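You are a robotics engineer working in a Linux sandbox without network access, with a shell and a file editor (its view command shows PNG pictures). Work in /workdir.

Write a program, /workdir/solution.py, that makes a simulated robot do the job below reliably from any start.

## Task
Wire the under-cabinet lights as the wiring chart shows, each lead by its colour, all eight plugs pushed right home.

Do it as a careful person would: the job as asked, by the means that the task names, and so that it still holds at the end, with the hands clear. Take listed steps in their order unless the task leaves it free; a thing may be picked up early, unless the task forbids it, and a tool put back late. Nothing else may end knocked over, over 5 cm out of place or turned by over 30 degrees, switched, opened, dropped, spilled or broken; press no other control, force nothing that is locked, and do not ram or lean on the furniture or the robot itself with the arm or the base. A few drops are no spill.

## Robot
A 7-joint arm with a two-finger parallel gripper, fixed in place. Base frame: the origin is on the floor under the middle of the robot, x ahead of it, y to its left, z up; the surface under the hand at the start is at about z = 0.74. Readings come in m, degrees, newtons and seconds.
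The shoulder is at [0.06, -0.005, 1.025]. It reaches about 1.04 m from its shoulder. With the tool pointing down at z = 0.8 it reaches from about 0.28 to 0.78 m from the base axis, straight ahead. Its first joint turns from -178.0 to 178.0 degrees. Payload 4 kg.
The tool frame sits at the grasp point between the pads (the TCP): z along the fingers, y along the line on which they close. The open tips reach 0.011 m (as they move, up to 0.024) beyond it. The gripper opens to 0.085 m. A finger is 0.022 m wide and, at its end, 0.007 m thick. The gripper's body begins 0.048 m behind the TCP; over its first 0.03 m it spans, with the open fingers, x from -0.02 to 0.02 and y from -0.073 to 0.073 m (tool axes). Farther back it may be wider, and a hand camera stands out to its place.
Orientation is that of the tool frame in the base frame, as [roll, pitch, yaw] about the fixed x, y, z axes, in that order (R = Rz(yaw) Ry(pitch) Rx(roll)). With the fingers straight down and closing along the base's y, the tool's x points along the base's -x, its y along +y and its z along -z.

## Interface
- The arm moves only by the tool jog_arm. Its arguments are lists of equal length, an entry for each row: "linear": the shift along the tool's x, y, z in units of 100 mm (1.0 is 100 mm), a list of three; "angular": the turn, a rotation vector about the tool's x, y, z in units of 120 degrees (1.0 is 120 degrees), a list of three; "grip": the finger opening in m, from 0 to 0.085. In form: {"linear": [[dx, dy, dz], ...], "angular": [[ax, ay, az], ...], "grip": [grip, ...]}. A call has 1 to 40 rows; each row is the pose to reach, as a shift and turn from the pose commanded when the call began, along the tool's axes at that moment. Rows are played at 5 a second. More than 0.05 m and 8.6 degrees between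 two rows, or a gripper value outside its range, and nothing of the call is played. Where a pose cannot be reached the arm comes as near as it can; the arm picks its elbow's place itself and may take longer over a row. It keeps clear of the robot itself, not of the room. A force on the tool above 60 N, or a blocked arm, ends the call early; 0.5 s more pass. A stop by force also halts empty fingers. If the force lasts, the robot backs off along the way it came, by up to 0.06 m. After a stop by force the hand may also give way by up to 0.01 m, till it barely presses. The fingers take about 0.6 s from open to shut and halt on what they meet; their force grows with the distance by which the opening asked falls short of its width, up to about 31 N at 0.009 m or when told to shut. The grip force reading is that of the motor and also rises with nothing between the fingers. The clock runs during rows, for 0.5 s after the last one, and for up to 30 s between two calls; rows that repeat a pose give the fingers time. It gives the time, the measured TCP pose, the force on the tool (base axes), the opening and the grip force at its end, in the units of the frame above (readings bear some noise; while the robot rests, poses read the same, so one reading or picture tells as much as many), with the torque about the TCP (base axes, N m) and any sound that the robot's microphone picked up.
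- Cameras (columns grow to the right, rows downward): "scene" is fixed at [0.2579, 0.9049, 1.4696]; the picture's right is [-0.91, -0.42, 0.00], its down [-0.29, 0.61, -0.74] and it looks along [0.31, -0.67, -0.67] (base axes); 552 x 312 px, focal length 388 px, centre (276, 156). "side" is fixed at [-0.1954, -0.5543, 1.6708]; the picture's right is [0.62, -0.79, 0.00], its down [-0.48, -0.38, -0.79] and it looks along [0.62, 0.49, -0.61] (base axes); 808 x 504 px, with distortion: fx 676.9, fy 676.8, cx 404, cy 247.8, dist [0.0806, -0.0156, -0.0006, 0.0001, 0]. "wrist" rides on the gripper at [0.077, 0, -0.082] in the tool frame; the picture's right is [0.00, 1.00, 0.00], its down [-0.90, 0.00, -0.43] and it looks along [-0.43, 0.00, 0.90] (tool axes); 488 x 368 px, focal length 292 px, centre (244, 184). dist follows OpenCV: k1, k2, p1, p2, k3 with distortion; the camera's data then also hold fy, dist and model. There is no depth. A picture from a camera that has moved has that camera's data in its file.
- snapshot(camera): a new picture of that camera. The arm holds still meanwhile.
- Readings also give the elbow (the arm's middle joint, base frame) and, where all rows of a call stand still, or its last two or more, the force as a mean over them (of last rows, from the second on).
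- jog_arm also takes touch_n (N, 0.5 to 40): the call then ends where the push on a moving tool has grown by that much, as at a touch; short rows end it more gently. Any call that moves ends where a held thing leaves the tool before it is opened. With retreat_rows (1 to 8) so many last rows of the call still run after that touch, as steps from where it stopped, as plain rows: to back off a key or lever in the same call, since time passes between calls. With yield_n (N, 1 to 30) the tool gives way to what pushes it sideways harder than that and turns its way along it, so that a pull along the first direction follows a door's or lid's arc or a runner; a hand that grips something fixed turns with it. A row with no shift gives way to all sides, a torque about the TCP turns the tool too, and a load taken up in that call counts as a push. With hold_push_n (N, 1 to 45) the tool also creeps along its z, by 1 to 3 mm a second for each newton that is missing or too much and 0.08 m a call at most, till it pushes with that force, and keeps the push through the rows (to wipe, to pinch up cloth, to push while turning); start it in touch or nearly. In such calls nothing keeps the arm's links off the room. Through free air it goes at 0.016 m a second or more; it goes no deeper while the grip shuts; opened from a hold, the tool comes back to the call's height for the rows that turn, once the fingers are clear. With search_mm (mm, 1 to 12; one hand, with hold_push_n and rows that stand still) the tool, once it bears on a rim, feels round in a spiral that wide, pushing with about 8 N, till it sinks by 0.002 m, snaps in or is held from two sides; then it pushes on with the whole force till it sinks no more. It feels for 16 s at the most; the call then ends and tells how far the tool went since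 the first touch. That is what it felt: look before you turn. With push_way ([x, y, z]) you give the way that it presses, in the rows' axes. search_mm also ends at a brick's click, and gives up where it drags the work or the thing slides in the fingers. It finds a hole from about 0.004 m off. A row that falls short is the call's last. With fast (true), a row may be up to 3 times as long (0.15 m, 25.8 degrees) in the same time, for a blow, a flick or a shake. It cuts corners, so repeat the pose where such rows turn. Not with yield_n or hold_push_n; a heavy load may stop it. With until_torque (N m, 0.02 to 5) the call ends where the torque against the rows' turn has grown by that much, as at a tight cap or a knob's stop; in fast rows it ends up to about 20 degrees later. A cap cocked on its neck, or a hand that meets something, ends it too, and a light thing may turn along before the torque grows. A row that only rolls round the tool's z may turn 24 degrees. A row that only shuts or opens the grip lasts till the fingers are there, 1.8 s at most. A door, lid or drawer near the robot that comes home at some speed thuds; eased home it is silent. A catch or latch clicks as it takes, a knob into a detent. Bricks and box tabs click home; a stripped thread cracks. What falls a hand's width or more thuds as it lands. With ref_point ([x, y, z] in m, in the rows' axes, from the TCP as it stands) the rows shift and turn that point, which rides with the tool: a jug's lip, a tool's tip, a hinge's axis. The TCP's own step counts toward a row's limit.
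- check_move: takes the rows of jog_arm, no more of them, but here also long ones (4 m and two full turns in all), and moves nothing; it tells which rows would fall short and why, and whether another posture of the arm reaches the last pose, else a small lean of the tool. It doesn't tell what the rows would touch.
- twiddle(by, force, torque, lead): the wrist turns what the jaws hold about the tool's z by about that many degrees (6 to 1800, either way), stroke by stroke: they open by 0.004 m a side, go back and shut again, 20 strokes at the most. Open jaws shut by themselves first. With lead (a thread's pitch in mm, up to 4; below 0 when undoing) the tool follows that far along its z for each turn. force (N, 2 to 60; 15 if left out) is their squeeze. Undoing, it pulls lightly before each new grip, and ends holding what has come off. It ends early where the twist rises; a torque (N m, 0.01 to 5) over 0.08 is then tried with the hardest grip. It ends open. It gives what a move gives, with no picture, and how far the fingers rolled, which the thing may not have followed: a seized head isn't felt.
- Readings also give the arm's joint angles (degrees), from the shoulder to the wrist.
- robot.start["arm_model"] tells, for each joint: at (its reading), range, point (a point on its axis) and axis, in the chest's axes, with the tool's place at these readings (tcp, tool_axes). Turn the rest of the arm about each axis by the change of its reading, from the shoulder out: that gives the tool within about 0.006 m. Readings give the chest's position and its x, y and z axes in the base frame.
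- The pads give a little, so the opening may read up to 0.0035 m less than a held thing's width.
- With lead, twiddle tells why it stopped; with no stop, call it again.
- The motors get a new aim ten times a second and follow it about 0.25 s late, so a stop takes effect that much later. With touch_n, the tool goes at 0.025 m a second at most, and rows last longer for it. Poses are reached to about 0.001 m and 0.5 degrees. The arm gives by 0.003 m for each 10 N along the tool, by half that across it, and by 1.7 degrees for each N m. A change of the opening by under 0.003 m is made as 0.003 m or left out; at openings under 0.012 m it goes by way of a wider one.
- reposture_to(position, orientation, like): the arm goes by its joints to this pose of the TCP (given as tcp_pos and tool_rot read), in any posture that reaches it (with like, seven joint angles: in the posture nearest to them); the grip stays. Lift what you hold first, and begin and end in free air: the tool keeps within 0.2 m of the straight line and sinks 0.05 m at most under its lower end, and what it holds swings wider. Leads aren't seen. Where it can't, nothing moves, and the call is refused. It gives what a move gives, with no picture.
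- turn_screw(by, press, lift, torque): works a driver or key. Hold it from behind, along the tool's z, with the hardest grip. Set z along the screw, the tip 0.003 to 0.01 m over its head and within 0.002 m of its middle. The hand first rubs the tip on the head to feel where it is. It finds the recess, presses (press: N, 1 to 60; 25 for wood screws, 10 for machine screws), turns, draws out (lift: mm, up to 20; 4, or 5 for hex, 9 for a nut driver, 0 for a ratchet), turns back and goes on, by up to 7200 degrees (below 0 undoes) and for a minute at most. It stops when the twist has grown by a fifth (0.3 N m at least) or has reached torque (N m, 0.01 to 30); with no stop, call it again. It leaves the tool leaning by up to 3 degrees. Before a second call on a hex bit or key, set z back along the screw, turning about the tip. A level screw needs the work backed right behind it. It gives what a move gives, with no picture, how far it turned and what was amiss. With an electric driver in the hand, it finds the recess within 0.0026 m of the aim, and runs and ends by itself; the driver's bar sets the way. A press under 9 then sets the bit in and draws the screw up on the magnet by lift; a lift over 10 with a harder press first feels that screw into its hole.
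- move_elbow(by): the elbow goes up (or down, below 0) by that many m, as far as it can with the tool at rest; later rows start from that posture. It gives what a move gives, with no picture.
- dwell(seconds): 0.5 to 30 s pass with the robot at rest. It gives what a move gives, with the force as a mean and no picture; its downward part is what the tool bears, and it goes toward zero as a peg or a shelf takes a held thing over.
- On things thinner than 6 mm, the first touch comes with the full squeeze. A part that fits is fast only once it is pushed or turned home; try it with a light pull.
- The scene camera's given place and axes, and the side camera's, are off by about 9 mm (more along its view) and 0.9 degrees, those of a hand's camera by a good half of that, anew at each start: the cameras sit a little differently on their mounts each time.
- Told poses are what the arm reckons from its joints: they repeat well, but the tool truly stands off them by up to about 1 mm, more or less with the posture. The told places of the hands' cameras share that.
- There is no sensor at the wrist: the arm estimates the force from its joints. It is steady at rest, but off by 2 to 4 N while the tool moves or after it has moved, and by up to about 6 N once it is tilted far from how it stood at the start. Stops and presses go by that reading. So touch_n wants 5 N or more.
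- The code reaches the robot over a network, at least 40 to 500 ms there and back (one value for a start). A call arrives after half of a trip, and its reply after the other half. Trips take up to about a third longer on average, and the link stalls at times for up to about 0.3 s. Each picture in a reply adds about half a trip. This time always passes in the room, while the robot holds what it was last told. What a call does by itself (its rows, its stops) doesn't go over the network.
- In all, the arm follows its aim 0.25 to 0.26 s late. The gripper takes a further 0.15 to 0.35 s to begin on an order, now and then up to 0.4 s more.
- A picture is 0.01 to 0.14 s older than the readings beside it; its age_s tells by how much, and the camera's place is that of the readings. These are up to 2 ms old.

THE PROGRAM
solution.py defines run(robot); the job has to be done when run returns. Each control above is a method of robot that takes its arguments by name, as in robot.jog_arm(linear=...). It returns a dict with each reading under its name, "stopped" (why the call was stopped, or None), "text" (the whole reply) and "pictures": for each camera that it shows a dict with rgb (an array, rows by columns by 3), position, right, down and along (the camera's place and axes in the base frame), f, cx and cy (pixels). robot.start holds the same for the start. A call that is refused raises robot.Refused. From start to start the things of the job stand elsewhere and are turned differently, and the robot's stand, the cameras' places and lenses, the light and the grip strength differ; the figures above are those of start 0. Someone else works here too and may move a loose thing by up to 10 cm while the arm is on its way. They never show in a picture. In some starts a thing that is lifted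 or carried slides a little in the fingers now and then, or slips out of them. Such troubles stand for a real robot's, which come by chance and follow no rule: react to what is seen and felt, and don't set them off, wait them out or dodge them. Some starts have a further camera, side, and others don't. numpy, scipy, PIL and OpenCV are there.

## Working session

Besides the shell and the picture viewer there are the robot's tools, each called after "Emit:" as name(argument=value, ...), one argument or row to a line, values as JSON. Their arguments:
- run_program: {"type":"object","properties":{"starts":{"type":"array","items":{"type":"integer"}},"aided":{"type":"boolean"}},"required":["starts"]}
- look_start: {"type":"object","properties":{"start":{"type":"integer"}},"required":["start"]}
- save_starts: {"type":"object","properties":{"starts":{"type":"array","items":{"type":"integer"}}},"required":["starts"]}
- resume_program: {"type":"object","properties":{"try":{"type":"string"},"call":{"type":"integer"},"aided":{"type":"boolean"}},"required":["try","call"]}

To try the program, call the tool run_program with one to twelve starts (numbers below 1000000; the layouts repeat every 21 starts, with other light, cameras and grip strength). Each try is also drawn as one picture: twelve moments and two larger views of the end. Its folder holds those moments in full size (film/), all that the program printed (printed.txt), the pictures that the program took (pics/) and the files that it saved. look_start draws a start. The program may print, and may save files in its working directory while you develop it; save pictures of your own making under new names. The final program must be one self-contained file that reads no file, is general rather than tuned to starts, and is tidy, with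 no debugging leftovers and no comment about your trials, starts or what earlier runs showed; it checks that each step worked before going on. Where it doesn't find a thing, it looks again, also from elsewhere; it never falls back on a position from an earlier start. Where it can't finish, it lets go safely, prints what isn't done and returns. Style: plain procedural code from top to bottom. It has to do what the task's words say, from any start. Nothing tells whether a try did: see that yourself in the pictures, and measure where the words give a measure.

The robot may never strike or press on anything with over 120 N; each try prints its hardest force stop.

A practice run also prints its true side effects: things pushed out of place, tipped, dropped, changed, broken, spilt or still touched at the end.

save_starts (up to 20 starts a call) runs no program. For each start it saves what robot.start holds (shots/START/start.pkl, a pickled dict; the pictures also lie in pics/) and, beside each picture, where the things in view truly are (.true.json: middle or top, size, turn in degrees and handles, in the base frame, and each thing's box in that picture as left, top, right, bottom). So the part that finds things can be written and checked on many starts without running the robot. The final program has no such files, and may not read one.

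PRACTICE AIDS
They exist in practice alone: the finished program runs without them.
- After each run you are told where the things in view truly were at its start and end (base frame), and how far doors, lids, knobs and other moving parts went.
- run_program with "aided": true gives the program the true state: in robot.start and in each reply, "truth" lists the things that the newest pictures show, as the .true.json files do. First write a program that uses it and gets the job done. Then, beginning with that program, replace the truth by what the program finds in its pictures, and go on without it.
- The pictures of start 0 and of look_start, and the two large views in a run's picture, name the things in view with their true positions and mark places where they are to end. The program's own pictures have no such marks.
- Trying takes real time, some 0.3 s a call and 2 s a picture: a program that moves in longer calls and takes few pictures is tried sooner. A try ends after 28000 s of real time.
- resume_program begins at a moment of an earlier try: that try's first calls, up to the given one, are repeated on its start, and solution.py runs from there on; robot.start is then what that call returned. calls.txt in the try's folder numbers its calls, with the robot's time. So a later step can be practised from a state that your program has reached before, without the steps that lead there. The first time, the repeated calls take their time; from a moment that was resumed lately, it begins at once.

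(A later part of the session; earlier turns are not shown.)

```bash
cd /workdir && cat src/c_camera.py src/d_leads.py
```

```text
# ---------------------------------------------------------------- pictures

def project(view, mount, points):
    """The pixels of points, with the error of the camera's mount (a shift and a turn) put right."""
    local = (points - view.place - view.axes @ mount[:3]) @ (view.axes @ turn(mount[3:]))
    return local[..., :2] / np.maximum(local[..., 2:], 0.02) * view.f + view.centre


def make_view(picture, reading):
    """A picture with its colours scaled so that the wooden top has the same colour in any light."""
    left, _, right = np.linalg.svd(np.array([picture[key] for key in ("right", "down", "along")], float).T)
    rgb = np.asarray(picture["rgb"], np.float32) + 2
    red, green, blue = np.moveaxis(cv2.GaussianBlur(rgb, (0, 0), 1.5), -1, 0)
    wood = (red > 1.02 * green) & (red < 1.6 * green) & (blue < 0.82 * green) & (green > 45)
    gains = WOOD / (np.median(rgb[wood], axis=0) if wood.any() else 150)
    place, axes = pose_of(reading)
    return SimpleNamespace(place=np.array(picture["position"], float), axes=left @ right, f=picture["f"],
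                           centre=np.array([picture["cx"], picture["cy"]]) - 0.5, rgb=rgb * gains.astype(np.float32),
                           fingers=[place + finger_outline(reading["opening"], side) @ axes.T for side in (-1, 1)])


def look(job):
    return make_view(job.robot.snapshot(camera="wrist")["pictures"]["wrist"], job.reading)


def view_pose(target, distance):
    """A pose from which the camera looks down on a point as steeply as the arm can with its wrist well out, or None."""
    outward = angle_of(target - SHOULDER)
    for lean, turned in product(np.radians((0, 8, -8, 16, -16, 24, -24, 32, 40, 48)), (0, 0.3, 0.6)):
        tilt = turn(lean * np.cross(heading(outward), Z))
        axes = tilt @ turn(turned * outward * Z) @ turn(-CAMERA_PITCH * Y) @ DOWN
        place = target + distance * tilt @ Z - axes @ CAMERA
        if reachable(place, axes) and np.linalg.norm(wrist_of(place, axes)[:2]) > 0.3:
            return place, axes
    return None


def look_at(job, targets, distance):
    """Views of points on the table, taken in turn with the fingers wide open."""
    views = []
    for pose in (view_pose(target, distance) for target in targets):
        if pose and pose[0][2] > HIGH:
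            limit = job.chart.foot[0] - 0.05 if job.chart else np.inf
            if job.place[2] < HIGH or job.grip < OPEN:
                travel(job, np.array([min(job.place[0], limit), job.place[1], max(job.place[2], HIGH + 0.01)]), job.axes, OPEN)
            swing(job, *pose)
        elif pose:
            travel(job, *pose, OPEN)
        views += [look(job)] if pose else []
    return views


def outline(view, mount, solids, margin):
    """The pixels that convex solids cover in a view."""
    covered = np.zeros(view.rgb.shape[:2], np.uint8)
    for solid in solids:
        cv2.fillConvexPoly(covered, cv2.convexHull(project(view, mount, solid).round().astype(np.int32)), 1)
    return cv2.dilate(covered, np.ones((2 * margin + 1,) * 2, np.uint8))


def sample(view, mount, points, solids=()):
    """The colours that a view shows at a grid of points, and where neither fingers nor solids hide them."""
    hidden = outline(view, mount, view.fingers, 8 if mount.any() else 16) | outline(view, mount, solids, 1)
    pixels = project(view, mount, points).astype(np.float32)
    return (cv2.remap(view.rgb, pixels, None, cv2.INTER_LINEAR),
            cv2.remap(np.pad(1 - hidden[2:-2, 2:-2], 2), pixels, None, cv2.INTER_NEAREST) > 0)


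def plane(origin, first, second, counts, step):
    """A grid of points, whose rows follow the first axis and whose columns the second."""
    return origin + step * (np.arange(counts[0])[:, None, None] * first + np.arange(counts[1])[None, :, None] * second)


def mosaic(views, mount, points, solids=()):
    """The map of a level grid of points, each from the view that looks down on it most steeply."""
    colours, steepest = np.zeros(points.shape, np.float32), np.zeros(points.shape[:2])
    for view in views:
        rgb, seen = sample(view, mount, points, solids)
        ray = view.place - points
        steepness = seen * ray[..., 2] / np.linalg.norm(ray, axis=-1)
        better = steepness > steepest
        colours[better], steepest[better] = rgb[better], steepness[better]
    return colours, steepest > 0


def is_wood(colours):
    red, green, blue = np.moveaxis(colours, -1, 0)
    return (red > 1.08 * green) & (red < 1.55 * green) & (blue < 0.85 * green) & (green > 0.4)


# ---------------------------------------------------------------- the rail

def find_board(views):
    """Rough x of the sockets' face and y of the middle, from the rail's dark board; None if it isn't in view."""
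    points = plane(np.array([0.25, -0.8, BOARD_TOP]), X, Y, (300, 900), MAP_STEP)
    colours, seen = mosaic(views, np.zeros(6), points)
    colours = cv2.GaussianBlur(colours, (0, 0), 0.7)
    wood = (seen & is_wood(colours)).astype(np.float32)
    dark = (seen & (colours[..., 1] > 1.03 * colours[..., 0]) & (colours[..., 1] < 0.5)).astype(np.float32)
    length = int(2 * BOARD_HALF / MAP_STEP)
    inside, ledge = np.zeros((2, 36, length + 40), np.float32)
    inside[:28, 20:-20] = ledge[22:28, 20:-20] = 1
    fit = cv2.matchTemplate(wood, 1 - 2 * inside, cv2.TM_CCORR) + 2 * cv2.matchTemplate(dark, ledge, cv2.TM_CCORR)
    _, _, _, (column, row) = cv2.minMaxLoc(fit)
    if dark[row + 22:row + 28, column + 20:column + 20 + length].mean() < 0.4:
        return None
    back, middle, _ = points[row + 28, column + 20 + length // 2]
    return back - BOARD_BACK, middle


def find_mark(view, mount, guess, kind, spread):
    """The pixel of a socket's hole, a ringed hole or a screw's head near a guessed point, or None."""
    step, half = 0.0004, 13
    count = int(spread / step)
    first = X if kind == "screw" else Z
    corner = guess - (count + half) * step * (first + Y)
    rgb, seen = sample(view, mount, plane(corner, first, Y, (2 * (count + half) + 1,) * 2, step))
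    if seen.mean() < 0.9:
        return None
    radius = step * np.hypot(*np.mgrid[-half:half + 1, -half:half + 1])
    pattern = {"hole": radius > 0.0035, "ring": abs(radius - 0.0037) < 0.0005, "screw": radius < 0.0035}[kind]
    match = cv2.matchTemplate(rgb.mean(-1), cv2.GaussianBlur(pattern.astype(np.float32), (0, 0), 1.3), cv2.TM_CCOEFF_NORMED)
    _, best, _, (column, row) = cv2.minMaxLoc(match)
    if best < (0.55 if kind == "ring" else 0.75):
        return None
    return project(view, mount, guess + step * ((row - count) * first + (column - count) * Y))


def measure_rail(views, face, middle):
    """Fits the sockets' places and the error of the camera's mount to the holes and screws in the views.

    Returns the mount, the sockets' places and how many views agree on each."""
    kinds = ["ring" if name == "OUT" else "hole" for name in SOCKETS] + ["screw"] * len(SCREWS)
    heights = np.array([SOCKET_Z] * len(SOCKETS) + [BOARD_TOP] * len(SCREWS))
    depths = np.array([0.0] * len(SOCKETS) + [SCREW_DEPTH] * len(SCREWS))
    nominal = np.array([*SOCKETS.values(), *SCREWS])

    def marks(fit):
        return np.c_[fit[6] + depths + fit[8] * nominal, fit[7] + nominal + fit[9:], heights]

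    def misses(fit):
        points = marks(fit)
        return np.array([project(views[v], fit[:6], points[m]) - pixel for v, m, pixel in sightings]).reshape(-1, 2)

    def residual(fit):
        return np.r_[misses(fit).ravel(), fit[:3] / 0.01, fit[3:6] / 0.015, fit[8] / 0.01, fit[9:] / 0.001]

    fit = np.r_[np.zeros(6), face, middle, 0.0, np.zeros(len(kinds))]
    for spread in (0.017, 0.007, 0.004):
        sightings = []
        for (v, view), (m, point) in product(enumerate(views), enumerate(marks(fit))):
            ray = (view.place - point) / np.linalg.norm(view.place - point)
            facing = ray[2] > 0.7 if kinds[m] == "screw" else ray[0] < -0.35 and abs(ray[1]) < 0.55
            pixel = find_mark(view, fit[:6], point, kinds[m], spread) if facing else None
            if pixel is not None:
                sightings.append((v, m, pixel))
        for loss in ("soft_l1", "cauchy"):
            fit = least_squares(residual, fit, loss=loss, x_scale=0.001).x
    agreeing = [m for (_, m, _), miss in zip(sightings, misses(fit)) if np.linalg.norm(miss) < 2.5]
    return fit[:6], dict(zip(SOCKETS, marks(fit))), np.bincount(agreeing, minlength=len(kinds))[:len(SOCKETS)]


def face_view(job, place):
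    """A view of the sockets' face, with the camera at a place before it and turned round as far as the wrist allows."""
    for yaw in np.radians((180, 170, -170, 160, -160, 150, -150)):
        axes = turn(yaw * Z) @ turn(np.radians(20) * Y) @ DOWN
        if reachable(place - axes @ CAMERA, axes):
            move(job, place - axes @ CAMERA, axes)
            return [look(job)]
    return []


def learn_rail(job):
    """Finds the rail and its sockets and trues up the camera on them; False if they aren't all seen."""
    views = []
    for x in (0.52, 0.62, 0.42):
        views += look_at(job, [np.array([x, y, TABLE]) for y in (-0.12, 0.2, 0.52)], 0.36)
        board = find_board(views)
        if board:
            break
    else:
        return False
    face, middle = board
    for shift in (0.0, 0.05, -0.05):
        for y in (0.28, 0.07, -0.07, -0.28):
            views += face_view(job, np.array([face - 0.115, middle + y + shift, 0.94]))
        views += look_at(job, [np.array([face + 0.025 + shift, middle + y, BOARD_TOP]) for y in (0.13, -0.13)], 0.2)
        job.mount, job.sockets, sightings = measure_rail(views, face, middle)
        if sightings.min() >= 1 and sightings.sum() >= 10:
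            job.face, job.middle, _ = np.mean(list(job.sockets.values()), axis=0)
            return True
    return False


def rail_solids(job):
    """The rail in short lengths, and the plugs in it."""
    found = []
    for front, back, half, top in ((BOARD_FRONT, BOARD_BACK, BOARD_HALF, BOARD_TOP), (0.0, BOX_BACK, BOXES_HALF, BOX_TOP)):
        cuts = job.middle + np.linspace(-half, half, 7)
        found += [block((job.face + front, right, TABLE), (job.face + back, left, top)) for right, left in zip(cuts, cuts[1:])]
    return found + [job.sockets[name] + block((-0.036, -0.011, -0.011), (0.0, 0.011, 0.011)) for name in job.home]


def solids(job):
    """What hides the table from the camera: the rail and the chart."""
    found = rail_solids(job)
    if job.chart:
        section = ((-0.002, 0.0), (CHART_DEPTH, 0.0), (CHART_DEPTH / 2, CHART_HEIGHT))
        found.append(np.array([job.chart.foot + job.chart.axes @ (x, side * (job.chart.half + 0.004), z)
                               for x, z in section for side in (-1, 1)]))
    return found


# ---------------------------------------------------------------- the leads

def ramp(values, low, high):
    return np.clip((values - low) / (high - low), 0, 1)


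def plug_scores(colours, seen):
    """How much every point of a map looks like a plug of each colour (0 to 1)."""
    red, green, blue = np.moveaxis(np.log(np.maximum(colours, 0.02)), -1, 0)
    reddish, bluish = ramp(red - green, 0.42, 0.68), ramp(blue - red, 0.2, 0.55)
    scores = {"red": reddish, "blue": bluish,
              "black": ramp(-green, 0.4, 0.7) * ramp(blue - red, -0.6, -0.4) * (1 - reddish) * (1 - bluish),
              "white": ramp(blue - red, -0.42, -0.2) * (1 - bluish) * ramp(green, -0.2, 0.05)}
    return {colour: (score * seen).astype(np.float32) for colour, score in scores.items()}


def cord_scores(colours, seen):
    """The same for thin cords, whose hue runs into the wood's: by the nearest of the leads' and the wood's shades."""
    shades = [CORD_SHADES[colour] for colour in WIRING] + [light * WOOD for light in (0.52, 0.7, 0.95, 1.2)]
    distances = np.array([((np.sqrt(colours) - np.sqrt(shade, dtype=np.float32)) ** 2).sum(-1) for shade in shades])
    weights = np.exp((distances.min(0) - distances) / 0.02)
    return dict(zip(WIRING, seen * weights / weights.sum(0)))


def plug_pattern(angle, step):
    """Weights that match a plug whose pin points along the angle; the body's full match is 1."""
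    half = int(0.036 / step)
    x, y = step * np.mgrid[-half:half + 1, -half:half + 1]
    along, across = x * np.cos(angle) + y * np.sin(angle), abs(y * np.cos(angle) - x * np.sin(angle))

    def patch(rear, front, inner, outer):
        inside = (np.clip(np.minimum(along - rear, front - along) / step + 0.5, 0, 1)
                  * np.clip(np.minimum(across - inner, outer - across) / step + 0.5, 0, 1))
        return inside / inside.sum()

    pattern = (patch(-0.014, 0.014, -1, 0.008) + 0.15 * patch(-0.026, -0.014, -1, 0.004) + 0.1 * patch(-0.035, -0.026, -1, 0.003)
               - 0.6 * patch(-0.014, 0.014, 0.008, 0.014) - 0.25 * patch(0.014, 0.022, 0.0035, 0.009)
               - 0.15 * patch(-0.022, -0.014, 0.0055, 0.009) - 0.2 * patch(0.025, 0.034, -1, 0.004))
    return pattern.astype(np.float32)


def best_plugs(score, points, step, angles, count):
    """The best matches of a plug in a colour's map, as plugs with a place and the angle of the pin."""
    best, best_angle, plugs = np.zeros_like(score), np.zeros_like(score), []
    for angle in angles:
        fit = cv2.filter2D(score, -1, plug_pattern(angle, step), borderType=cv2.BORDER_CONSTANT)
        best_angle[fit > best] = angle
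        best = np.maximum(best, fit)
    while len(plugs) < count and best.max() > 0.68:
        cell = np.unravel_index(best.argmax(), best.shape)
        plugs.append(SimpleNamespace(place=points[cell].copy(), angle=float(best_angle[cell]), tilt=0.0, seat=None))
        away = points - points[cell]
        best[(np.linalg.norm(away, axis=-1) < 0.03) & (abs(away @ heading(best_angle[cell] + np.pi / 2)) < 0.012)] = 0
    return plugs


def silhouette(view, mount, pixels, pose, blur):
    """How far pixels are covered by a plug at a pose (x, y, z, angle, tilt, roll): its rounded body and the cord's sleeve."""
    frame = frame_of(*pose[3:])
    rear, front = project(view, mount, pose[:3] + np.outer((-0.01, 0.01), frame[:, 0]))
    ways = angle_of(front - rear) + np.radians(np.arange(0, 360, 10))
    normals = np.array([np.cos(ways), np.sin(ways)])
    scale = view.f / ((pose[:3] - view.place) @ view.axes[:, 2])
    outside = np.inf
    for centres, radii in ((block((-0.012, -0.0045, -0.0045), (0.012, 0.0045, 0.0045)), np.full(8, 0.003)),
                           (np.outer((-0.015, -0.025), X), np.array([0.0047, 0.0028]))):
        extent = (project(view, mount, pose[:3] + centres @ frame.T) @ normals + scale * radii[:, None]).max(0)
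        outside = np.minimum(outside, (pixels @ normals - extent).max(-1))
    return ramp(-outside, -blur, blur)


def measure_plug(job, views, plug):
    """The plug's place, angle and tilt in space, fitted to two close views; None if they don't show it near the expected place."""
    step, count = 0.0007, 85
    points = plane(plug.place - count * step * (X + Y), X, Y, (2 * count + 1,) * 2, step)
    shown, matrix, sums = [], np.zeros((3, 3)), np.zeros(3)
    for view in views:
        colours, seen = sample(view, job.mount, points, solids(job))
        score = plug_scores(colours, seen)[plug.colour]
        found = best_plugs(score, points, step, plug.angle + np.radians(np.arange(-42, 43, 6)), 1)
        if not found:
            return None
        near = seen & (np.linalg.norm(points - found[0].place, axis=-1) < 0.03)
        near &= abs((points - found[0].place) @ heading(found[0].angle + np.pi / 2)) < 0.016
        shown.append((view, project(view, job.mount, points[near]), score[near]))
        ray = found[0].place - view.place - view.axes @ job.mount[:3]
        across = np.eye(3) - np.outer(ray, ray) / (ray @ ray)
        matrix, sums = matrix + across, sums + across @ found[0].place

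    def residual(pose, blur):
        return np.concatenate([silhouette(view, job.mount, pixels, pose, blur) - score for view, pixels, score in shown])

    pose = np.r_[np.linalg.solve(matrix, sums), found[0].angle, 0.0, 0.2]
    for blur in (4.0, 1.5):
        pose = least_squares(residual, pose, args=(blur,), x_scale=(0.001,) * 3 + (0.05,) * 3, ftol=1e-4, max_nfev=25).x
    if not TABLE + 0.003 < pose[2] < TABLE + 0.04 or abs(pose[4]) > np.radians(60):
        return None
    resting = LYING + PLUG_HALF * abs(np.sin(pose[4]))
    pose[2] = resting if pose[2] < resting + 0.0035 else pose[2] - 0.0015
    return SimpleNamespace(colour=plug.colour, place=pose[:3], angle=pose[3], tilt=pose[4])


def find_chart(colours, seen, points):
    """The middle, axes and half width of the chart's front foot, or None if it isn't in view."""
    paper = seen & (colours[..., 2] > 0.82 * colours[..., 0]) & (colours[..., 1] > 0.6)
    paper = ndimage.binary_opening(ndimage.binary_closing(paper, np.ones((2, 2))), np.ones((4, 20)))
    labels, count = ndimage.label(paper)
    for label in np.argsort(-np.bincount(labels.ravel())[1:])[:min(count, 3)] + 1:
        columns = np.flatnonzero((labels == label).any(0))
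        edge = points[(labels == label)[:, columns].argmax(0), columns]
        depths = edge @ np.array([heading(angle) for angle in np.radians(np.arange(-45, 45, 0.5))]).T
        in_line = abs(depths - np.percentile(depths, 20, axis=0)) < 0.004
        foot = edge[in_line[:, in_line.sum(0).argmax()]]
        if len(foot) > 70 and np.ptp(foot[:, 1]) < 0.5:
            slope, offset = np.polyfit(foot[:, 1], foot[:, 0], 1)
            middle = (foot[0, 1] + foot[-1, 1]) / 2
            return SimpleNamespace(foot=np.array([offset + slope * middle, middle, TABLE]),
                                   axes=turn(-np.arctan(slope) * Z), half=np.linalg.norm(foot[-1] - foot[0]) / 2)
    return None


def map_chart(job, views):
    """Notes where the chart stands, unless the views show less of it than was seen before; tells whether they did."""
    points = plane(np.array([job.face + BOARD_BACK, job.middle - 0.7, TABLE]), X, Y, (210, 700), MAP_STEP)
    chart = find_chart(*mosaic(views, job.mount, points, rail_solids(job)), points)
    whole = chart is not None and (not job.chart or chart.half > job.chart.half - 0.02)
    job.chart = chart if whole else job.chart
    return whole


def cell_of(table, place):
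    cell = np.round((place - table.points[0, 0])[..., :2] / MAP_STEP).astype(int)
    return tuple(np.moveaxis(np.clip(cell, 0, np.array(table.points.shape[:2]) - 1), -1, 0))


def trace_cord(table, colour, start, end):
    """The cells of the cheapest way between two places on the map, which runs over the lead's own colour."""
    covered = np.maximum(np.max(list(table.cords.values()), axis=0), ~table.seen)
    cost = 1 + (1 - table.cords[colour]) * (4 + 12 * (1 - covered))
    index = np.arange(cost.size).reshape(cost.shape)
    pairs = ((index[:-1], index[1:], 1), (index[:, :-1], index[:, 1:], 1),
             (index[:-1, :-1], index[1:, 1:], 1.4), (index[:-1, 1:], index[1:, :-1], 1.4))
    first, second = (np.concatenate([pair[k].ravel() for pair in pairs]) for k in (0, 1))
    length = np.concatenate([np.full(pair[0].size, pair[2]) for pair in pairs])
    graph = sparse.csr_matrix((length * (cost.flat[first] + cost.flat[second]), (first, second)), shape=(cost.size,) * 2)
    way, goal = [index[cell_of(table, start)]], index[cell_of(table, end)]
    _, previous = dijkstra(graph, directed=False, indices=goal, return_predecessors=True)
    while way[-1] != goal:
        way.append(previous[way[-1]])
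    return np.unravel_index(way, cost.shape)


def free_sockets(job, colour):
    return [name for name in WIRING[colour] if name not in job.home]


def map_table(job, views):
    """What lies on the table: each colour's map, and the loose plugs of each lead."""
    points = plane(np.array([job.face - 0.3, job.middle - 0.7, LYING]), X, Y, (390, 700), MAP_STEP)
    map_chart(job, views)
    colours, seen = mosaic(views, job.mount, points, solids(job))
    wood = (seen & is_wood(colours)) | (ground(job, points) > 0) | ndimage.binary_dilation(ground(job, points) > 0, iterations=8) & ~seen
    seen &= cv2.morphologyEx(wood.astype(np.uint8), cv2.MORPH_CLOSE, np.ones((23, 23), np.uint8)) > 0
    scores = plug_scores(colours, seen)
    table = SimpleNamespace(points=points, seen=seen, plugs={}, cords=cord_scores(colours, seen))
    for colour in WIRING:
        wanted = len(free_sockets(job, colour))
        table.plugs[colour] = best_plugs(scores[colour], points, MAP_STEP, np.radians(np.arange(0, 360, 12)), wanted) if wanted else []
    return table


def anchor_of(job, colour):
    """Where the cord leaves the lead's plug that is home, or None if neither is."""
    return next((job.sockets[name] - 0.042 * X for name in WIRING[colour] if name in job.home), None)


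def trace_leads(job, table):
    """Notes for each loose plug its cord's way, and how far along it other cords lie on top."""
    ways = {}
    for colour, plugs in table.plugs.items():
        ends = [plug.place for plug in plugs] + [anchor_of(job, colour)]
        if len(ends) > 1 and ends[1] is not None:
            ways[colour] = trace_cord(table, colour, ends[0], ends[1])
    for colour, plugs in table.plugs.items():
        way, under = np.zeros((0, 3)), np.zeros(0, bool)
        if colour in ways:
            way = table.points[ways[colour]]
            under = np.zeros(len(way), bool)
            for other in set(ways) - {colour}:
                near = np.linalg.norm(way[:, None] - table.points[ways[other]], axis=-1).min(1) < 0.004
                for plug in table.plugs[other]:
                    near |= np.linalg.norm(way - plug.place, axis=-1) < 0.017
                under |= near & (table.cords[other][ways[colour]] > 0.35)
        for plug, order in zip(plugs, (1, -1)):
            plug.colour, plug.cord = colour, way[::order]
            plug.crossings = np.flatnonzero(np.diff(under[::order].astype(int), prepend=0) > 0) / max(len(way), 1)


def begun(job):
    return [colour for colour in WIRING if len(free_sockets(job, colour)) == 1]


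def survey(job):
    """Maps the table, in ever wider rounds till the loose plug of a begun lead, or else every loose plug, is found."""
    rounds = [[(-0.12, y) for y in (-0.36, 0.0, 0.36)], [(0.15, y) for y in (-0.34, 0.0, 0.34)],
              [(0.26, 0.5), (0.12, 0.17), (0.12, -0.17), (0.26, -0.5)], [(-0.05, y) for y in (-0.54, -0.18, 0.18, 0.54)]]
    rounds = [[np.array([job.face + x, job.middle + y, TABLE]) for x, y in spots] for spots in rounds]
    views = []
    for targets in [[job.spot]] * len(begun(job)[:1]) + rounds:
        views += look_at(job, sorted(targets, key=lambda target: target[1], reverse=job.place[1] > job.middle), 0.36)
        table = map_table(job, views)
        if all(len(table.plugs[colour]) == len(free_sockets(job, colour)) for colour in begun(job) or WIRING):
            break
    trace_leads(job, table)
    return table
```

```bash
cd /workdir && cat src/e_plan.py src/f_hands.py; cat tools/exp28.sh exp/head28.py exp/x6.py build.sh tools/sum.sh
```

```text
# ---------------------------------------------------------------- planning

def make_hold(plug, pitch, roll, opening):
    """A way to take a plug, with the camera on the pin's side, the wrist leaning back by the pitch and rolled about it.

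    The bite is how far the fingertips reach past the plug's axis before the table stops them."""
    frame = frame_of(plug.angle, plug.tilt, roll)
    axes = frame @ turn(-pitch * Y) @ DOWN
    place = plug.place - 0.0025 * frame[:, 0] - (TIP - BITE) * axes[:, 2]
    lowest = (place + hand_outline(opening) @ axes.T)[:, 2].min()
    back = max(TABLE + 0.0008 - lowest, 0) / -axes[2, 2]
    place = place - back * axes[:, 2]
    cost = abs(pitch - np.radians(8)) + abs(roll) + 20 * (0.026 - opening) + 60 * max(0.004 - BITE + back, 0)
    return SimpleNamespace(pitch=pitch, opening=opening, place=place, axes=axes, frame=frame,
                           offset=(place - plug.place) @ frame, bite=BITE - back, cost=cost)


def carry_pose(hold, place, angle):
    """The tool's pose that puts a held plug at a place with its pin along the angle; None if out of reach.

    The plug is rolled, or high up tilted nose up, no more than the arm's reach asks for."""
    high = place[2] > 1.05
    for lean in np.radians((30, 45, 60, 75, 90) if high else (0, 6, -6, 12, -12, 18, -18, 25, -25)):
        frame = frame_of(angle, -lean, 0.0) if high else frame_of(angle, 0.0, lean)
        pose = place + frame @ hold.offset, frame @ turn(-hold.pitch * Y) @ DOWN
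        if reachable(*pose):
            return pose
    return None


def home_of(job, socket):
    return job.sockets[socket] - PLUG_HALF * X


def plan_hold(job, plug, socket):
    """A good hold that takes a plug where it lies and also brings it to its socket, or None."""
    usual = product((0, 5, -5, 10, -10), (0.026, 0.021), (8, 15, 2))
    leaning = [(roll, 0.021, pitch) for pitch, roll in product((22, 29), (0, 6, -6, 12, -12))]
    far_out = product((13, -13, 16, -16), (0.021,), (5, 2))
    holds = (make_hold(plug, np.radians(pitch), np.radians(roll), opening) for roll, opening, pitch in (*usual, *leaning, *far_out))
    return next((hold for hold in holds if fits(job, hold, socket)), None)


def fits(job, hold, socket):
    return (hold.bite > 0.001 and reachable(hold.place, hold.axes) and reachable(hold.place + HOVER * Z, hold.axes)
            and has_room(job, hold.place, hold.axes, hold.opening)
            and all(carry_pose(hold, home_of(job, socket) - back * X, 0.0) for back in (0.0, 0.025)))


def clutter(table, place, angle, colour):
    """The share of the ground under a plug and the fingers beside it that other leads take up."""
    along, across = heading(angle), heading(angle + np.pi / 2)
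    cells = cell_of(table, plane(place - 0.018 * (along + across), along, across, (17, 19), MAP_STEP))
    return sum(table.cords[other][cells].mean() for other in WIRING if other != colour)


def way_out(job, plug):
    """The first waypoints (place, angle) of a plug just taken: off the table, low out from the chart, then up."""
    place, route = plug.place + (-0.03 * X if plug.seat else 0.02 * Z), []
    if job.chart and place[0] > job.chart.foot[0] - 0.04:
        route = [(place, plug.angle), (np.array([job.chart.foot[0] - 0.08, place[1], place[2]]), plug.angle)]
    return route + [(np.r_[(route[-1][0] if route else place)[:2], CARRIED], plug.angle)]


def way_in(job, socket, behind):
    """The last waypoints before a socket, with the cord trailing towards a place."""
    home = home_of(job, socket)
    side = 1 if behind[1] > home[1] else -1
    return [(np.array([job.face - 0.1, home[1] + 0.02 * side, CARRIED]), -side * np.radians(30)), (home - 0.025 * X + 0.045 * Z, 0.0)]


def way_over(job, colour, far, spot):
    """Waypoints that peel a lead up till it hangs over its far plug, and set that plug down on a spot."""
    away = (far - SHOULDER) * (1, 1, 0)
    start = far - away * max(1 - 0.72 / np.linalg.norm(away), 0)
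    if job.chart:
        start[0] = min(start[0], job.chart.foot[0] - 0.04)
    touching = TABLE + LEAD_LENGTH[colour]
    route = []
    for place, height in ((start, touching - 0.05), (start, touching + 0.1), (spot, touching + 0.1), (spot, touching + 0.02)):
        outward = angle_of(place - SHOULDER)
        route.append((np.r_[place[:2], height] + 0.06 * heading(outward), outward))
    return route


def clear_spot(job, table, colour):
    """The socket to fill first, and the clearest spot before the rail that is a slack lead's length from it."""
    taken = ndimage.gaussian_filter(np.maximum(np.max(list(table.cords.values()), axis=0), 0.3 * ~table.seen), 0.025 / MAP_STEP)
    options = []
    for (socket, other), ahead, slack, side in product(permutations(WIRING[colour]), (0.11, 0.14), (0.11, 0.15, 0.19, 0.23), (1, -1)):
        spot = np.array([job.face - ahead, job.sockets[socket][1] + side * (LEAD_LENGTH[colour] - slack), LYING])
        reach = np.linalg.norm((spot - SHOULDER)[:2])
        cost = 30 * taken[cell_of(table, spot)] + 2 * slack + abs(spot[1] - job.sockets[other][1])
        options.append((cost + 10 * max(reach - 0.66, 0.34 - reach, 0), socket, spot))
    return min(options, key=lambda option: option[0])[1:]


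def plan_lead(job, table, plug, far):
    """The step for a lead's first plug: its far plug is laid before the rail on the way, unless it lies well there already."""
    socket, other = sorted(WIRING[plug.colour], key=lambda name: -abs(job.sockets[name][1] - (far or plug).place[1]))
    if (far and not plug.seat and far.place[0] < job.face - 0.06 and plan_hold(job, far, other)
            and np.linalg.norm(far.place - job.sockets[socket]) < LEAD_LENGTH[plug.colour] - 0.08):
        spot, over = far.place, []
    else:
        socket, spot = clear_spot(job, table, plug.colour)
        over = way_over(job, plug.colour, (far or plug).place, spot)
    return SimpleNamespace(plug=plug, socket=socket, spot=spot, route=way_out(job, plug) + over + way_in(job, socket, spot))


def failures_at(job, plug):
    return sum(colour == plug.colour and np.linalg.norm(place - plug.place) < 0.05 for colour, place in job.failures)


def seated_plug(job, colour, socket):
    return SimpleNamespace(colour=colour, place=home_of(job, socket), angle=0.0, tilt=0.0, seat=socket)


def caught_points(job, plug):
    """Which points of a plug's cord lie under the chart or, if the cord was caught before, are still at one of its corners."""
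    if not job.chart:
        return np.zeros(len(plug.cord), bool)
    depth, across, _ = ((plug.cord - job.chart.foot) @ job.chart.axes).T
    outside = abs(across) - job.chart.half
    return (depth > 0) & (depth < CHART_DEPTH) & (outside < 0) | (np.hypot(depth, outside) < 0.015) & (plug.colour in job.caught)


def plan_next(job, table):
    """The next step: a begun lead is finished, or taken out again if its loose plug can't be had; else the topmost lead is begun."""
    for colour in begun(job):
        socket, far = free_sockets(job, colour)[0], next(iter(table.plugs[colour]), None)
        if far and failures_at(job, far) < 2 and plan_hold(job, far, socket):
            route = way_out(job, far) + way_in(job, socket, anchor_of(job, colour))
            return SimpleNamespace(plug=far, socket=socket, spot=far.place, route=route)
        return plan_lead(job, table, seated_plug(job, colour, next(name for name in WIRING[colour] if name != socket)), far)
    options = []
    for colour, plugs in table.plugs.items():
        for plug, far in permutations((plugs + [None, None])[:2]):
            step = plug and not caught_points(job, plug).any() and plan_lead(job, table, plug, far)
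            hold = step and plan_hold(job, plug, step.socket)
            if hold:
                cost = hold.cost + 5 * clutter(table, plug.place, plug.angle, colour) + 2 * failures_at(job, plug) + 3 * (far is None)
                options.append((cost + np.sum(5.0 - 3.0 * plug.crossings) + 4 * (np.mean([end.place[0] for end in plugs]) - job.face), step))
    return min(options, key=lambda option: option[0])[1] if options else None

# ---------------------------------------------------------------- handling

def holds_plug(job):
    return job.grip == 0 and 0.011 < job.reading["opening"] < 0.0185


def let_go(job):
    set_grip(job, 0.026)
    rise(job, BOX_TOP + 0.02)


def close_views(job, plug, socket):
    """Two close views of a plug, one from beside it and one from where the hand will come down."""
    hold = plan_hold(job, plug, socket)
    above, views = hold.place + HOVER * Z, []
    along, across = heading(plug.angle), heading(plug.angle + np.pi / 2)
    for roll, side in product(np.radians((10, 25, 0, 40)), (1, -1)):
        axes = turn(-side * roll * along) @ hold.axes
        place = above + 0.12 * side * across - 0.02 * along + hold.axes @ CAMERA - axes @ CAMERA
        if reachable(place, axes) and has_room(job, place - 0.005 * Z, axes, 0.05):
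            travel(job, place, axes, 0.05)
            views.append(look(job))
            break
    travel(job, above, hold.axes, 0.05)
    return views + [look(job)]


def grasp(job, plug, hold):
    """Comes down on a plug and shuts the fingers, a little higher each time that they catch a cord with it."""
    move(job, hold.place + 0.025 * Z, hold.axes, hold.opening, step=0.02)
    move(job, hold.place, hold.axes, step=0.005, touch_n=10)
    while job.place[2] - hold.place[2] < hold.bite:
        hold.offset = ((job.place - plug.place) @ hold.frame) * (1, 0, 1)
        set_grip(job, 0.0)
        if holds_plug(job) or job.reading["opening"] < 0.011:
            break
        set_grip(job, hold.opening + 0.003)
        move(job, job.place + 0.003 * Z)
    return holds_plug(job)


def pick(job, plug, socket):
    """Measures a loose plug from close by and takes it; returns the hold, or None."""
    views = close_views(job, plug, socket)
    plug = measure_plug(job, views, plug) if len(views) > 1 else None
    hold = plug and plan_hold(job, plug, socket)
    return hold if hold and grasp(job, plug, hold) else None


def unplug(job, plug):
    """Draws a plug straight out of its socket; returns the hold, or None."""
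    hold = plan_hold(job, plug, plug.seat)
    if not (hold and travel(job, hold.place + HOVER * Z, hold.axes, hold.opening) and grasp(job, plug, hold)):
        return None
    move(job, job.place - 0.035 * X, step=0.004)
    if not holds_plug(job):
        return None
    job.home.remove(plug.seat)
    return hold


def carry(job, hold, route):
    """Takes the held plug along waypoints, passing over those out of reach; False if it is lost or held back."""
    for pose in filter(None, (carry_pose(hold, place, angle) for place, angle in route)):
        aloft = min(job.place[2], pose[0][2]) > 1.05 and np.linalg.norm((pose[0] - job.place)[:2]) > 0.05
        (swing if aloft else move)(job, *pose)
        if not holds_plug(job) or np.linalg.norm(job.reading["force"]) > 15:
            return False
    return True


def push(job, goal):
    """Pushes the held plug on from 14 mm before its goal and eases off again; tells if it is home, missed the hole or jammed."""
    aim, unloaded = -0.014, job.reading["force"][0]
    for stride in (0.012,) + (0.005,) * 8:
        move(job, job.place + stride * X, step=0.003)
        depth, force = (job.place - goal)[0], unloaded - job.reading["force"][0]
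        aim = depth if job.reading["stopped"] else aim + stride
        outcome = "home" if "snap" in job.reading["text"] else "missed" if depth < -0.0075 and force > 12 else "jammed"
        if outcome != "jammed" or force > 46 or depth > 0.004 or job.reading["stopped"] or not holds_plug(job):
            break
    move(job, job.place + (depth - aim) * X, step=0.006)
    return outcome


def push_home(job, hold, socket):
    """Pushes the held plug in till it snaps home, trying a little to each side if the pin misses the hole."""
    for left, up in ((0, 0), (0, -1), (0, 1), (1, 0), (-1, 0)):
        goal, axes = carry_pose(hold, home_of(job, socket) + 0.0035 * (left * Y + up * Z), 0.0)
        if not (move(job, goal - 0.02 * X, axes, step=0.015) and move(job, goal - 0.014 * X, axes, step=0.005) and holds_plug(job)):
            break
        outcome = push(job, goal)
        if outcome == "home":
            return True
        move(job, job.place - 0.02 * X, step=0.005)
        if outcome == "jammed":
            break
    return False


def put_down(job, hold):
    """Lays the held plug on the table before the rail, straight across from where it is."""
    here, angle = job.place - hold.offset[2] * Z, angle_of(job.axes[:, 0])
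    place = np.array([job.face - 0.11, here[1], LYING])
    for point in (np.r_[here[:2], CARRIED], np.r_[place[:2], CARRIED], place + 0.02 * Z):
        carry(job, hold, [(point, angle)])
    move(job, job.place - 0.02 * Z, step=0.005, touch_n=8)


def wire_plug(job, step):
    """Takes one plug to its socket and lets go; False if it isn't home afterwards."""
    hold = unplug(job, step.plug) if step.plug.seat else pick(job, step.plug, step.socket)
    home = hold is not None and carry(job, hold, step.route) and push_home(job, hold, step.socket)
    if home:
        job.home.append(step.socket)
        job.spot = step.spot
    elif hold and holds_plug(job):
        put_down(job, hold)
    let_go(job)
    return home


def check_sockets(job):
    """Strikes off the sockets that show no plug of their colour; returns the step for a plug that stands proud, if one does."""
    views = look_at(job, [np.array([job.face - 0.01, job.middle + y, SOCKET_Z]) for y in (0.29, 0.0, -0.29)], 0.22)
    step = None
    for colour, socket in ((colour, name) for colour, names in WIRING.items() for name in names):
        points = plane(job.sockets[socket] + (-0.045, -0.008, 0.003), X, Y, (70, 33), 0.0005)
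        body = points[plug_scores(*mosaic(views, job.mount, points))[colour].mean(1) > 0.65, 0, 0]
        if len(body) < 16:
            job.home.remove(socket)
        elif job.sockets[socket][0] - body.min() > 2 * PLUG_HALF + 0.004:
            plug = seated_plug(job, colour, socket)
            step = SimpleNamespace(plug=plug, socket=socket, spot=plug.place, route=[])
    return step
#!/bin/sh
cd /workdir; ./build.sh dev >/dev/null; echo "_S = $1" >> solution.py; shift; cat exp/head28.py "$@" >> solution.py; python -c "compile(open('solution.py').read(),'s','exec')"

def _job(robot):
    place, axes = pose_of(robot.start)
    s = 3 if place[1] > 0.2 or _S == 3 else 7
    job = SimpleNamespace(**_pk.load(open(f'/workdir/runs/028_start{_S}/job.pkl', 'rb')))
    job.robot, job.reading, job.place, job.axes, job.grip = robot, robot.start, place, axes, OPEN
    _J[0] = job
    return job
def _ch(job, tag):
    _scene(job); tr = _PICS[-1][1]['truth']
    print(tag, len(_PICS) - 1, _f(job.place), _f(np.array(job.reading['force'])), f"o{job.reading['opening']*1000:.1f}", [(x['centre'], x['yaw']) for x in tr if 'chart' in x['name']], [x['centre'] for x in tr if 'white plug' in x['name']])
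_dc, _pb = draw_cord, push_chart_back
def draw_cord(job, plug, home): _dc(job, plug, home); _ch(job, 'drawn')
def push_chart_back(job, home): r = _pb(job, home); _ch(job, f'pushed {r}'); return r
def _run(robot):
    job = _job(robot); job.chart_home = None; job.caught = set()
    print(wire_leads(job)); _ch(job, 'end')
#!/bin/sh
# ./build.sh [dev] : concatenates src into solution.py
cd /workdir; cat src/[a-y]_*.py > solution.py; [ "$1" = dev ] && cat src/z_dev.py >> solution.py; python -c "compile(open('solution.py').read(),'s','exec')"; wc -l solution.py
#!/bin/sh
# compact story of a run
grep -v "^  #" $1/log.txt | grep -v "< survey\|measure_rail\|find_board\|^> push_home\|< wire_plug\|< push_home\|< carry True\|^> pick\|< put_down\|< check" | sed -e 's/route=.*//' -e 's/colour=//; s/crossings=()//; s/plug={place=//; s/ tilt=0.000//; s/> put_down.*/> put_down/; s/ place=([^)]*) offset/ offset/' | cut -c1-170
```

```bash
cd /workdir && ls runs | tail -8 && for r in runs/033* runs/034*; do echo $r; cut -c1-260 $r/printed.txt | head -20; done; cat src/z_dev.py
```

```text
028_start3
028_start7
029_start3
030_start3
031_start3
032_start3
033_start3
034_start7
runs/033_start3
drawn 6 (0.6975,-0.1527,0.8499) (0.5,0.2,-1.5) o28.0 [([0.791, 0.11, 0.873], -77.0)] [[0.662, 0.202, 0.747], [0.726, -0.275, 0.75]]
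pushed None 13 (0.6236,0.1253,1.134) (0.2,0.8,0.1) o85.3 [([0.882, 0.118, 0.873], -95.0)] [[0.662, 0.203, 0.747], [0.751, -0.247, 0.749]]
drawn 20 (0.6977,-0.1536,0.8494) (0.9,0.1,0.6) o28.5 [([0.825, 0.111, 0.873], -78.0)] [[0.662, 0.174, 0.747], [0.765, -0.272, 0.747]]
pushed None 23 (0.5677,0.0904,1.133) (0.7,-0.6,-1.4) o85.3 [([0.893, 0.118, 0.873], -90.0)] [[0.662, 0.174, 0.747], [0.765, -0.272, 0.747]]
True
end 42 (0.4758,-0.1404,0.8882) (-0.5,-1.4,-0.7) o85.3 [] [[0.505, -0.205, 0.774], [0.505, 0.072, 0.774]]
[None, None] real 291s
runs/034_start7
drawn 6 (0.6485,0.1015,0.8499) (1,-0.3,-1.1) o28.3 [([0.722, 0.366, 0.873], -72.0)] [[0.607, 0.385, 0.747], [0.729, -0.087, 0.747]]
pushed None 13 (0.5508,0.3846,1.134) (1.5,-1.9,-0.3) o85.1 [([0.811, 0.386, 0.873], -90.0)] [[0.605, 0.385, 0.747], [0.739, -0.065, 0.747]]
drawn 20 (0.6483,0.1015,0.8486) (1.2,-1.3,0.2) o27.9 [([0.734, 0.374, 0.873], -68.0)] [[0.607, 0.361, 0.747], [0.734, -0.096, 0.747]]
pushed None 24 (0.566,0.3895,1.133) (-0.1,-1.7,-1.4) o85.1 [([0.851, 0.358, 0.873], -87.0)] [[0.607, 0.361, 0.747], [0.734, -0.096, 0.747]]
True
end 43 (0.4555,0.0107,0.8946) (2.2,-0.7,1) o85.1 [] [[0.454, -0.055, 0.773], [0.455, 0.222, 0.774]]
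[None, None] real 602s


# ================= development wrapper (not part of the final program) =================
import pickle as _pk, time as _tm, traceback as _tb
_LOG = []; _PICS = []; _J = [None]; _T0 = _tm.time()
def _f(v):
    if isinstance(v, SimpleNamespace): return '{' + ' '.join(f'{k}={_f(x)}' for k, x in vars(v).items() if k not in ('cord', 'axes', 'frame', 'view', 'points', 'seen', 'cords', 'rgb', 'fingers', 'robot')) + '}'
    if isinstance(v, dict): return '{' + ' '.join(f'{k}:{_f(x)}' for k, x in v.items()) + '}'
    if isinstance(v, np.ndarray): return '(' + ','.join(f'{x:.4g}' if abs(x) > 1e-4 else '0' for x in np.round(v.ravel()[:9], 4)) + ')'
    if isinstance(v, (list, tuple)): return '[' + ' '.join(_f(x) for x in v) + ']'
    if isinstance(v, (float, np.floating)): return f'{v:.3f}'
    return str(v)
class _R:
    def __init__(s, r): s.r = r; s.n = 0; s.start = r.start; s.Refused = r.Refused; s.last = r.start
    def __getattr__(s, name):
        def call(**kw):
            s.n += 1; r = getattr(s.r, name)(**kw)
            if name == 'snapshot':
                _PICS.append(({k: v for k, v in s.last.items() if k not in ('pictures', 'arm_model')}, {'pictures': {k: dict(p, rgb=np.array(p['rgb'])) for k, p in r['pictures'].items()}}, s.n))
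                _LOG.append(f'  #{s.n} pic {len(_PICS) - 1}')
                tr = r.get('truth'); _PICS[-1][1]['truth'] = tr
                if tr and s.last['tcp_pos'][2] < 0.87:
                    near = [t for t in tr if 'plug' in t['name'] and np.linalg.norm(np.array(t['centre']) - s.last['tcp_pos']) < 0.11]
                    t = min(near, key=lambda t: np.linalg.norm(np.array(t['centre']) - s.last['tcp_pos']), default=None)
                    if t: _LOG.append(f"  true {t['name']} {t['centre']} tilt {t.get('tilt')} yaw {t.get('yaw')} {t.get('foot_top_z')} in hand {_f((np.array(t['centre']) - s.last['tcp_pos']) @ pose_of(s.last)[1])}")
            elif 'tcp_pos' in r:
                s.last = r
                extra = [l[:150] for l in r['text'].split('\n') if l.split(':')[0] not in ('clock', 'tcp_pos', 'tool_rot', 'force', 'moment', 'opening', 'grip_force', 'joint angles', 'elbow', 'chest position', 'chest axes', 'mean force', "joints allow a turn about the tool's z of")]
                _LOG.append(f"  #{s.n} t{r['clock']:.0f}/{_tm.time() - _T0:.0f} {_f(np.array(r['tcp_pos']))} F{_f(np.array(r['force']))} o{r['opening'] * 1000:.1f} J{_f(np.round(r['joint angles']))} " + ' | '.join(extra))
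            return r
        return call
def _scene(job):
    r = job.robot.r.snapshot(camera='scene'); job.robot.n += 1
    _PICS.append(({k: v for k, v in job.reading.items() if k not in ('pictures', 'arm_model')}, {'pictures': {k: dict(p, rgb=np.array(p['rgb'])) for k, p in r['pictures'].items()}, 'truth': r.get('truth')}, job.robot.n))
    _LOG.append(f'  scene pic {len(_PICS) - 1} tcp {_f(job.place)} ' + ' '.join(f"{t['name'][:3]}{_f(np.array(t['centre']))}" for t in r.get('truth') or [] if 'plug' in t['name'] and t['centre'][2] > 0.78))
def _wrap(name, show):
    if name not in globals(): return
    f = globals()[name]
    def g(*a, **k):
        if a and isinstance(a[0], SimpleNamespace) and hasattr(a[0], 'home'): _J[0] = a[0]
        if show: _LOG.append(f'> {name} ' + ' '.join(_f(x) for x in a[1:] if not (isinstance(x, SimpleNamespace) and hasattr(x, 'cords'))))
        r = f(*a, **k); _LOG.append(f'< {name} {_f(r)}'[:900]); return r
    globals()[name] = g
for _n in ('measure_rail', 'survey', 'plan_next', 'measure_plug', 'push', 'carry', 'wire_plug', 'held_place', 'find_board'): _wrap(_n, False)
_swing0 = swing
def swing(job, place, axes):
    if job.grip == 0 and _FILM: _scene(job)
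    _swing0(job, place, axes)
    if job.grip == 0 and _FILM: _scene(job)
_push0 = push
def push(job, goal):
    if _FILM: look(job)
    return _push0(job, goal)
_FILM = True
_mc0 = map_chart
def map_chart(job, views):
    r = _mc0(job, views); c = job.chart
    if len(views) == 1 and c and job.chart_home: _LOG.append(f'< chart {r} {_f(c)} yaw {np.degrees(angle_of(c.axes[:, 0])):.1f}')
    return r
for _n in ('pick', 'unplug', 'push_home', 'put_down', 'check_sockets', 'pinch', 'draw_cord', 'push_chart_back'): _wrap(_n, True)
_run = run
def run(robot):
    try: _run(_R(robot))
    except Exception: print(_tb.format_exc()[-900:])
    j = _J[0]
    if j is not None:
        _LOG.append(f'chart {_f(j.chart)} failures {_f(j.failures)}'); print([c for c, _ in j.failures], f'real {_tm.time() - _T0:.0f}s')
        _pk.dump({k: v for k, v in vars(j).items() if k != 'robot'}, open('job.pkl', 'wb'))
    open('log.txt', 'w').write('\n'.join(_LOG) + '\n'); _pk.dump(_PICS, open('log.pkl', 'wb'))
```

```bash
cd /workdir && awk '/> push_chart_back/{n++} n==2' runs/034_start7/log.txt | sed -n 1,45p | cut -c1-210
```

```text
> push_chart_back {foot=(0.7374,0.3731,0.74) half=0.211}
  #107 t559/464 (0.5982,0.1016,0.8486) F(0,-0.1,0.4) o27.9 J(15,43,7,81,-6,56,-96) 
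  #108 t561/465 (0.5483,0.1018,1.08) F(1.5,-0.1,-1) o27.9 J(17,26,9,67,-4,88,-98) 
  #109 t562/465 (0.5483,0.1017,1.079) F(0.6,-0.3,0.2) o85.1 J(17,26,9,67,-4,88,-98) 
  #110 t565/467 (0.5519,0.3832,1.133) F(1,-1.1,0.8) o85.1 J(46,30,-1,55,19,77,-48) 
  #111 pic 21
< chart True {foot=(0.6483,0.3311,0.74) half=0.205} yaw 22.1
  #112 t568/469 (0.5573,0.4791,0.8447) F(0.2,-0.8,0.3) o0.0 J(46,45,4,86,-8,19,-105) 
  #113 t576/476 (0.7441,0.5415,0.845) F(-1.3,-1.6,1.4) o0.0 J(41,71,13,29,-15,49,-123) 
  #114 t577/476 (0.7138,0.5408,0.8447) F(0.9,-0.9,0.8) o0.0 J(44,66,12,42,-15,42,-123) 
  #115 t578/477 (0.6535,0.5339,0.8418) F(0.9,-1.9,0.4) o0.0 J(48,58,13,60,-15,31,-124) 
  #116 t580/478 (0.5943,0.526,1.075) F(-0.1,-1.1,-1) o0.0 J(53,41,17,51,-10,57,-130) 
  #117 t582/479 (0.5944,0.5255,1.075) F(0.1,-1,-0.2) o84.7 J(53,41,17,52,-10,57,-130) 
  #118 t587/481 (0.4831,0.331,1.133) F(0.8,-0.6,0.3) o84.7 J(50,18,2,75,19,72,-52) 
  #119 pic 22
< chart True {foot=(0.7308,0.3901,0.74) half=0.213} yaw 5.6
  #120 t588/482 (0.4831,0.331,1.133) F(0.8,-0.6,0.2) o84.7 J(50,18,2,75,19,72,-52) 
  #121 t591/484 (0.5839,0.64,0.7961) F(1.6,-1.6,3.1) o0.0 J(54,62,2,69,52,7,-11) stops so far: 1, the hardest at 60 N | stopped in row 14: the force on the tool passed its limit at 60 N (the readings are from a
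  #122 t593/485 (0.7412,0.6495,0.788) F(0.9,-1.6,1.6) o0.0 J(37,84,-39,26,55,30,33) stops so far: 1, the hardest at 60 N
  #123 t596/487 (0.7729,0.5954,0.787) F(-1,-1.2,2.1) o0.0 J(33,83,-39,27,53,33,32) stops so far: 1, the hardest at 60 N
  #124 t598/487 (0.7725,0.625,0.787) F(0.9,-2.3,0.4) o0.0 J(40,90,-43,8,49,41,43) stops so far: 1, the hardest at 60 N
  #125 t600/488 (0.7098,0.616,0.778) F(-1.2,-1.1,0) o0.0 J(37,75,-24,44,53,24,14) stops so far: 1, the hardest at 60 N
  #126 t602/490 (0.6473,0.605,1.073) F(-0.2,-1.4,-0.4) o0.0 J(37,52,-34,42,44,50,25) stops so far: 1, the hardest at 60 N
  #127 t604/491 (0.6474,0.605,1.073) F(-0.1,-1.4,-0.4) o85.1 J(37,52,-34,42,44,50,25) stops so far: 1, the hardest at 60 N
  #128 t608/494 (0.566,0.3895,1.133) F(-0.1,-1.7,-1.4) o85.1 J(45,33,-2,51,19,79,-47) stops so far: 1, the hardest at 60 N
  #129 pic 23
< chart True {foot=(0.7563,0.3521,0.74) half=0.214} yaw 2.9
< push_chart_back None
  scene pic 24 tcp (0.566,0.3895,1.133) 
  #131 t611/496 (0.3133,0.6599,0.9924) F(1.5,-0.6,-0.4) o85.1 J(80,58,2,26,22,90,-78) stops so far: 1, the hardest at 60 N
  #132 pic 25
  #133 t616/499 (0.3135,0.3002,0.993) F(0,-0.4,-0.5) o85.1 J(68,8,1,114,30,52,-85) stops so far: 1, the hardest at 60 N
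  #134 pic 26
  #135 t622/502 (0.4171,-0.0817,0.9851) F(0.1,-0.1,0.8) o85.1 J(-16,12,1,106,-6,63,19) stops so far: 1, the hardest at 60 N
  #136 pic 27
  #137 t624/505 (0.5843,-0.0398,0.9928) F(0.8,-1.1,-0.9) o85.1 J(-6,17,-1,102,-4,36,8) stops so far: 1, the hardest at 60 N
  #138 pic 28
  #139 t628/507 (0.584,0.2997,0.9931) F(0.5,-0.7,-1.2) o85.1 J(38,29,1,83,18,49,-46) stops so far: 1, the hardest at 60 N
  #140 pic 29
  #141 t631/509 (0.5607,0.6138,0.9868) F(0.7,-2.1,-0.8) o85.1 J(59,60,0,26,23,74,-63) stops so far: 1, the hardest at 60 N
  #142 pic 30
< survey {plugs={black:[] red:[] blue:[] white:[{place=(0.7345,-0.0979,0.7475) angle=5.236 tilt=0.000 seat=None colour=white crossings=()} {place=(0.6045,0.3621,0.7475) angle=1.257 tilt=0.000 seat=None colour=w
< plan_next {plug={place=(0.6045,0.3621,0.7475) angle=1.257 tilt=0.000 seat=None colour=white crossings=()} socket=COFFEE spot=(0.3585,0.238,0.7475) route=[[(0.6045,0.3621,0.86) 1.257] [(0.7764,-0.1068,1.213) -
> pick {place=(0.6045,0.3621,0.7475) angle=1.257 tilt=0.000 seat=None colour=white crossings=()} COFFEE
  #143 t635/512 (0.4978,0.3707,0.8477) F(0.1,-2,-0.3) o50.0 J(29,42,-23,90,31,42,6) stops so far: 1, the hardest at 60 N
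```

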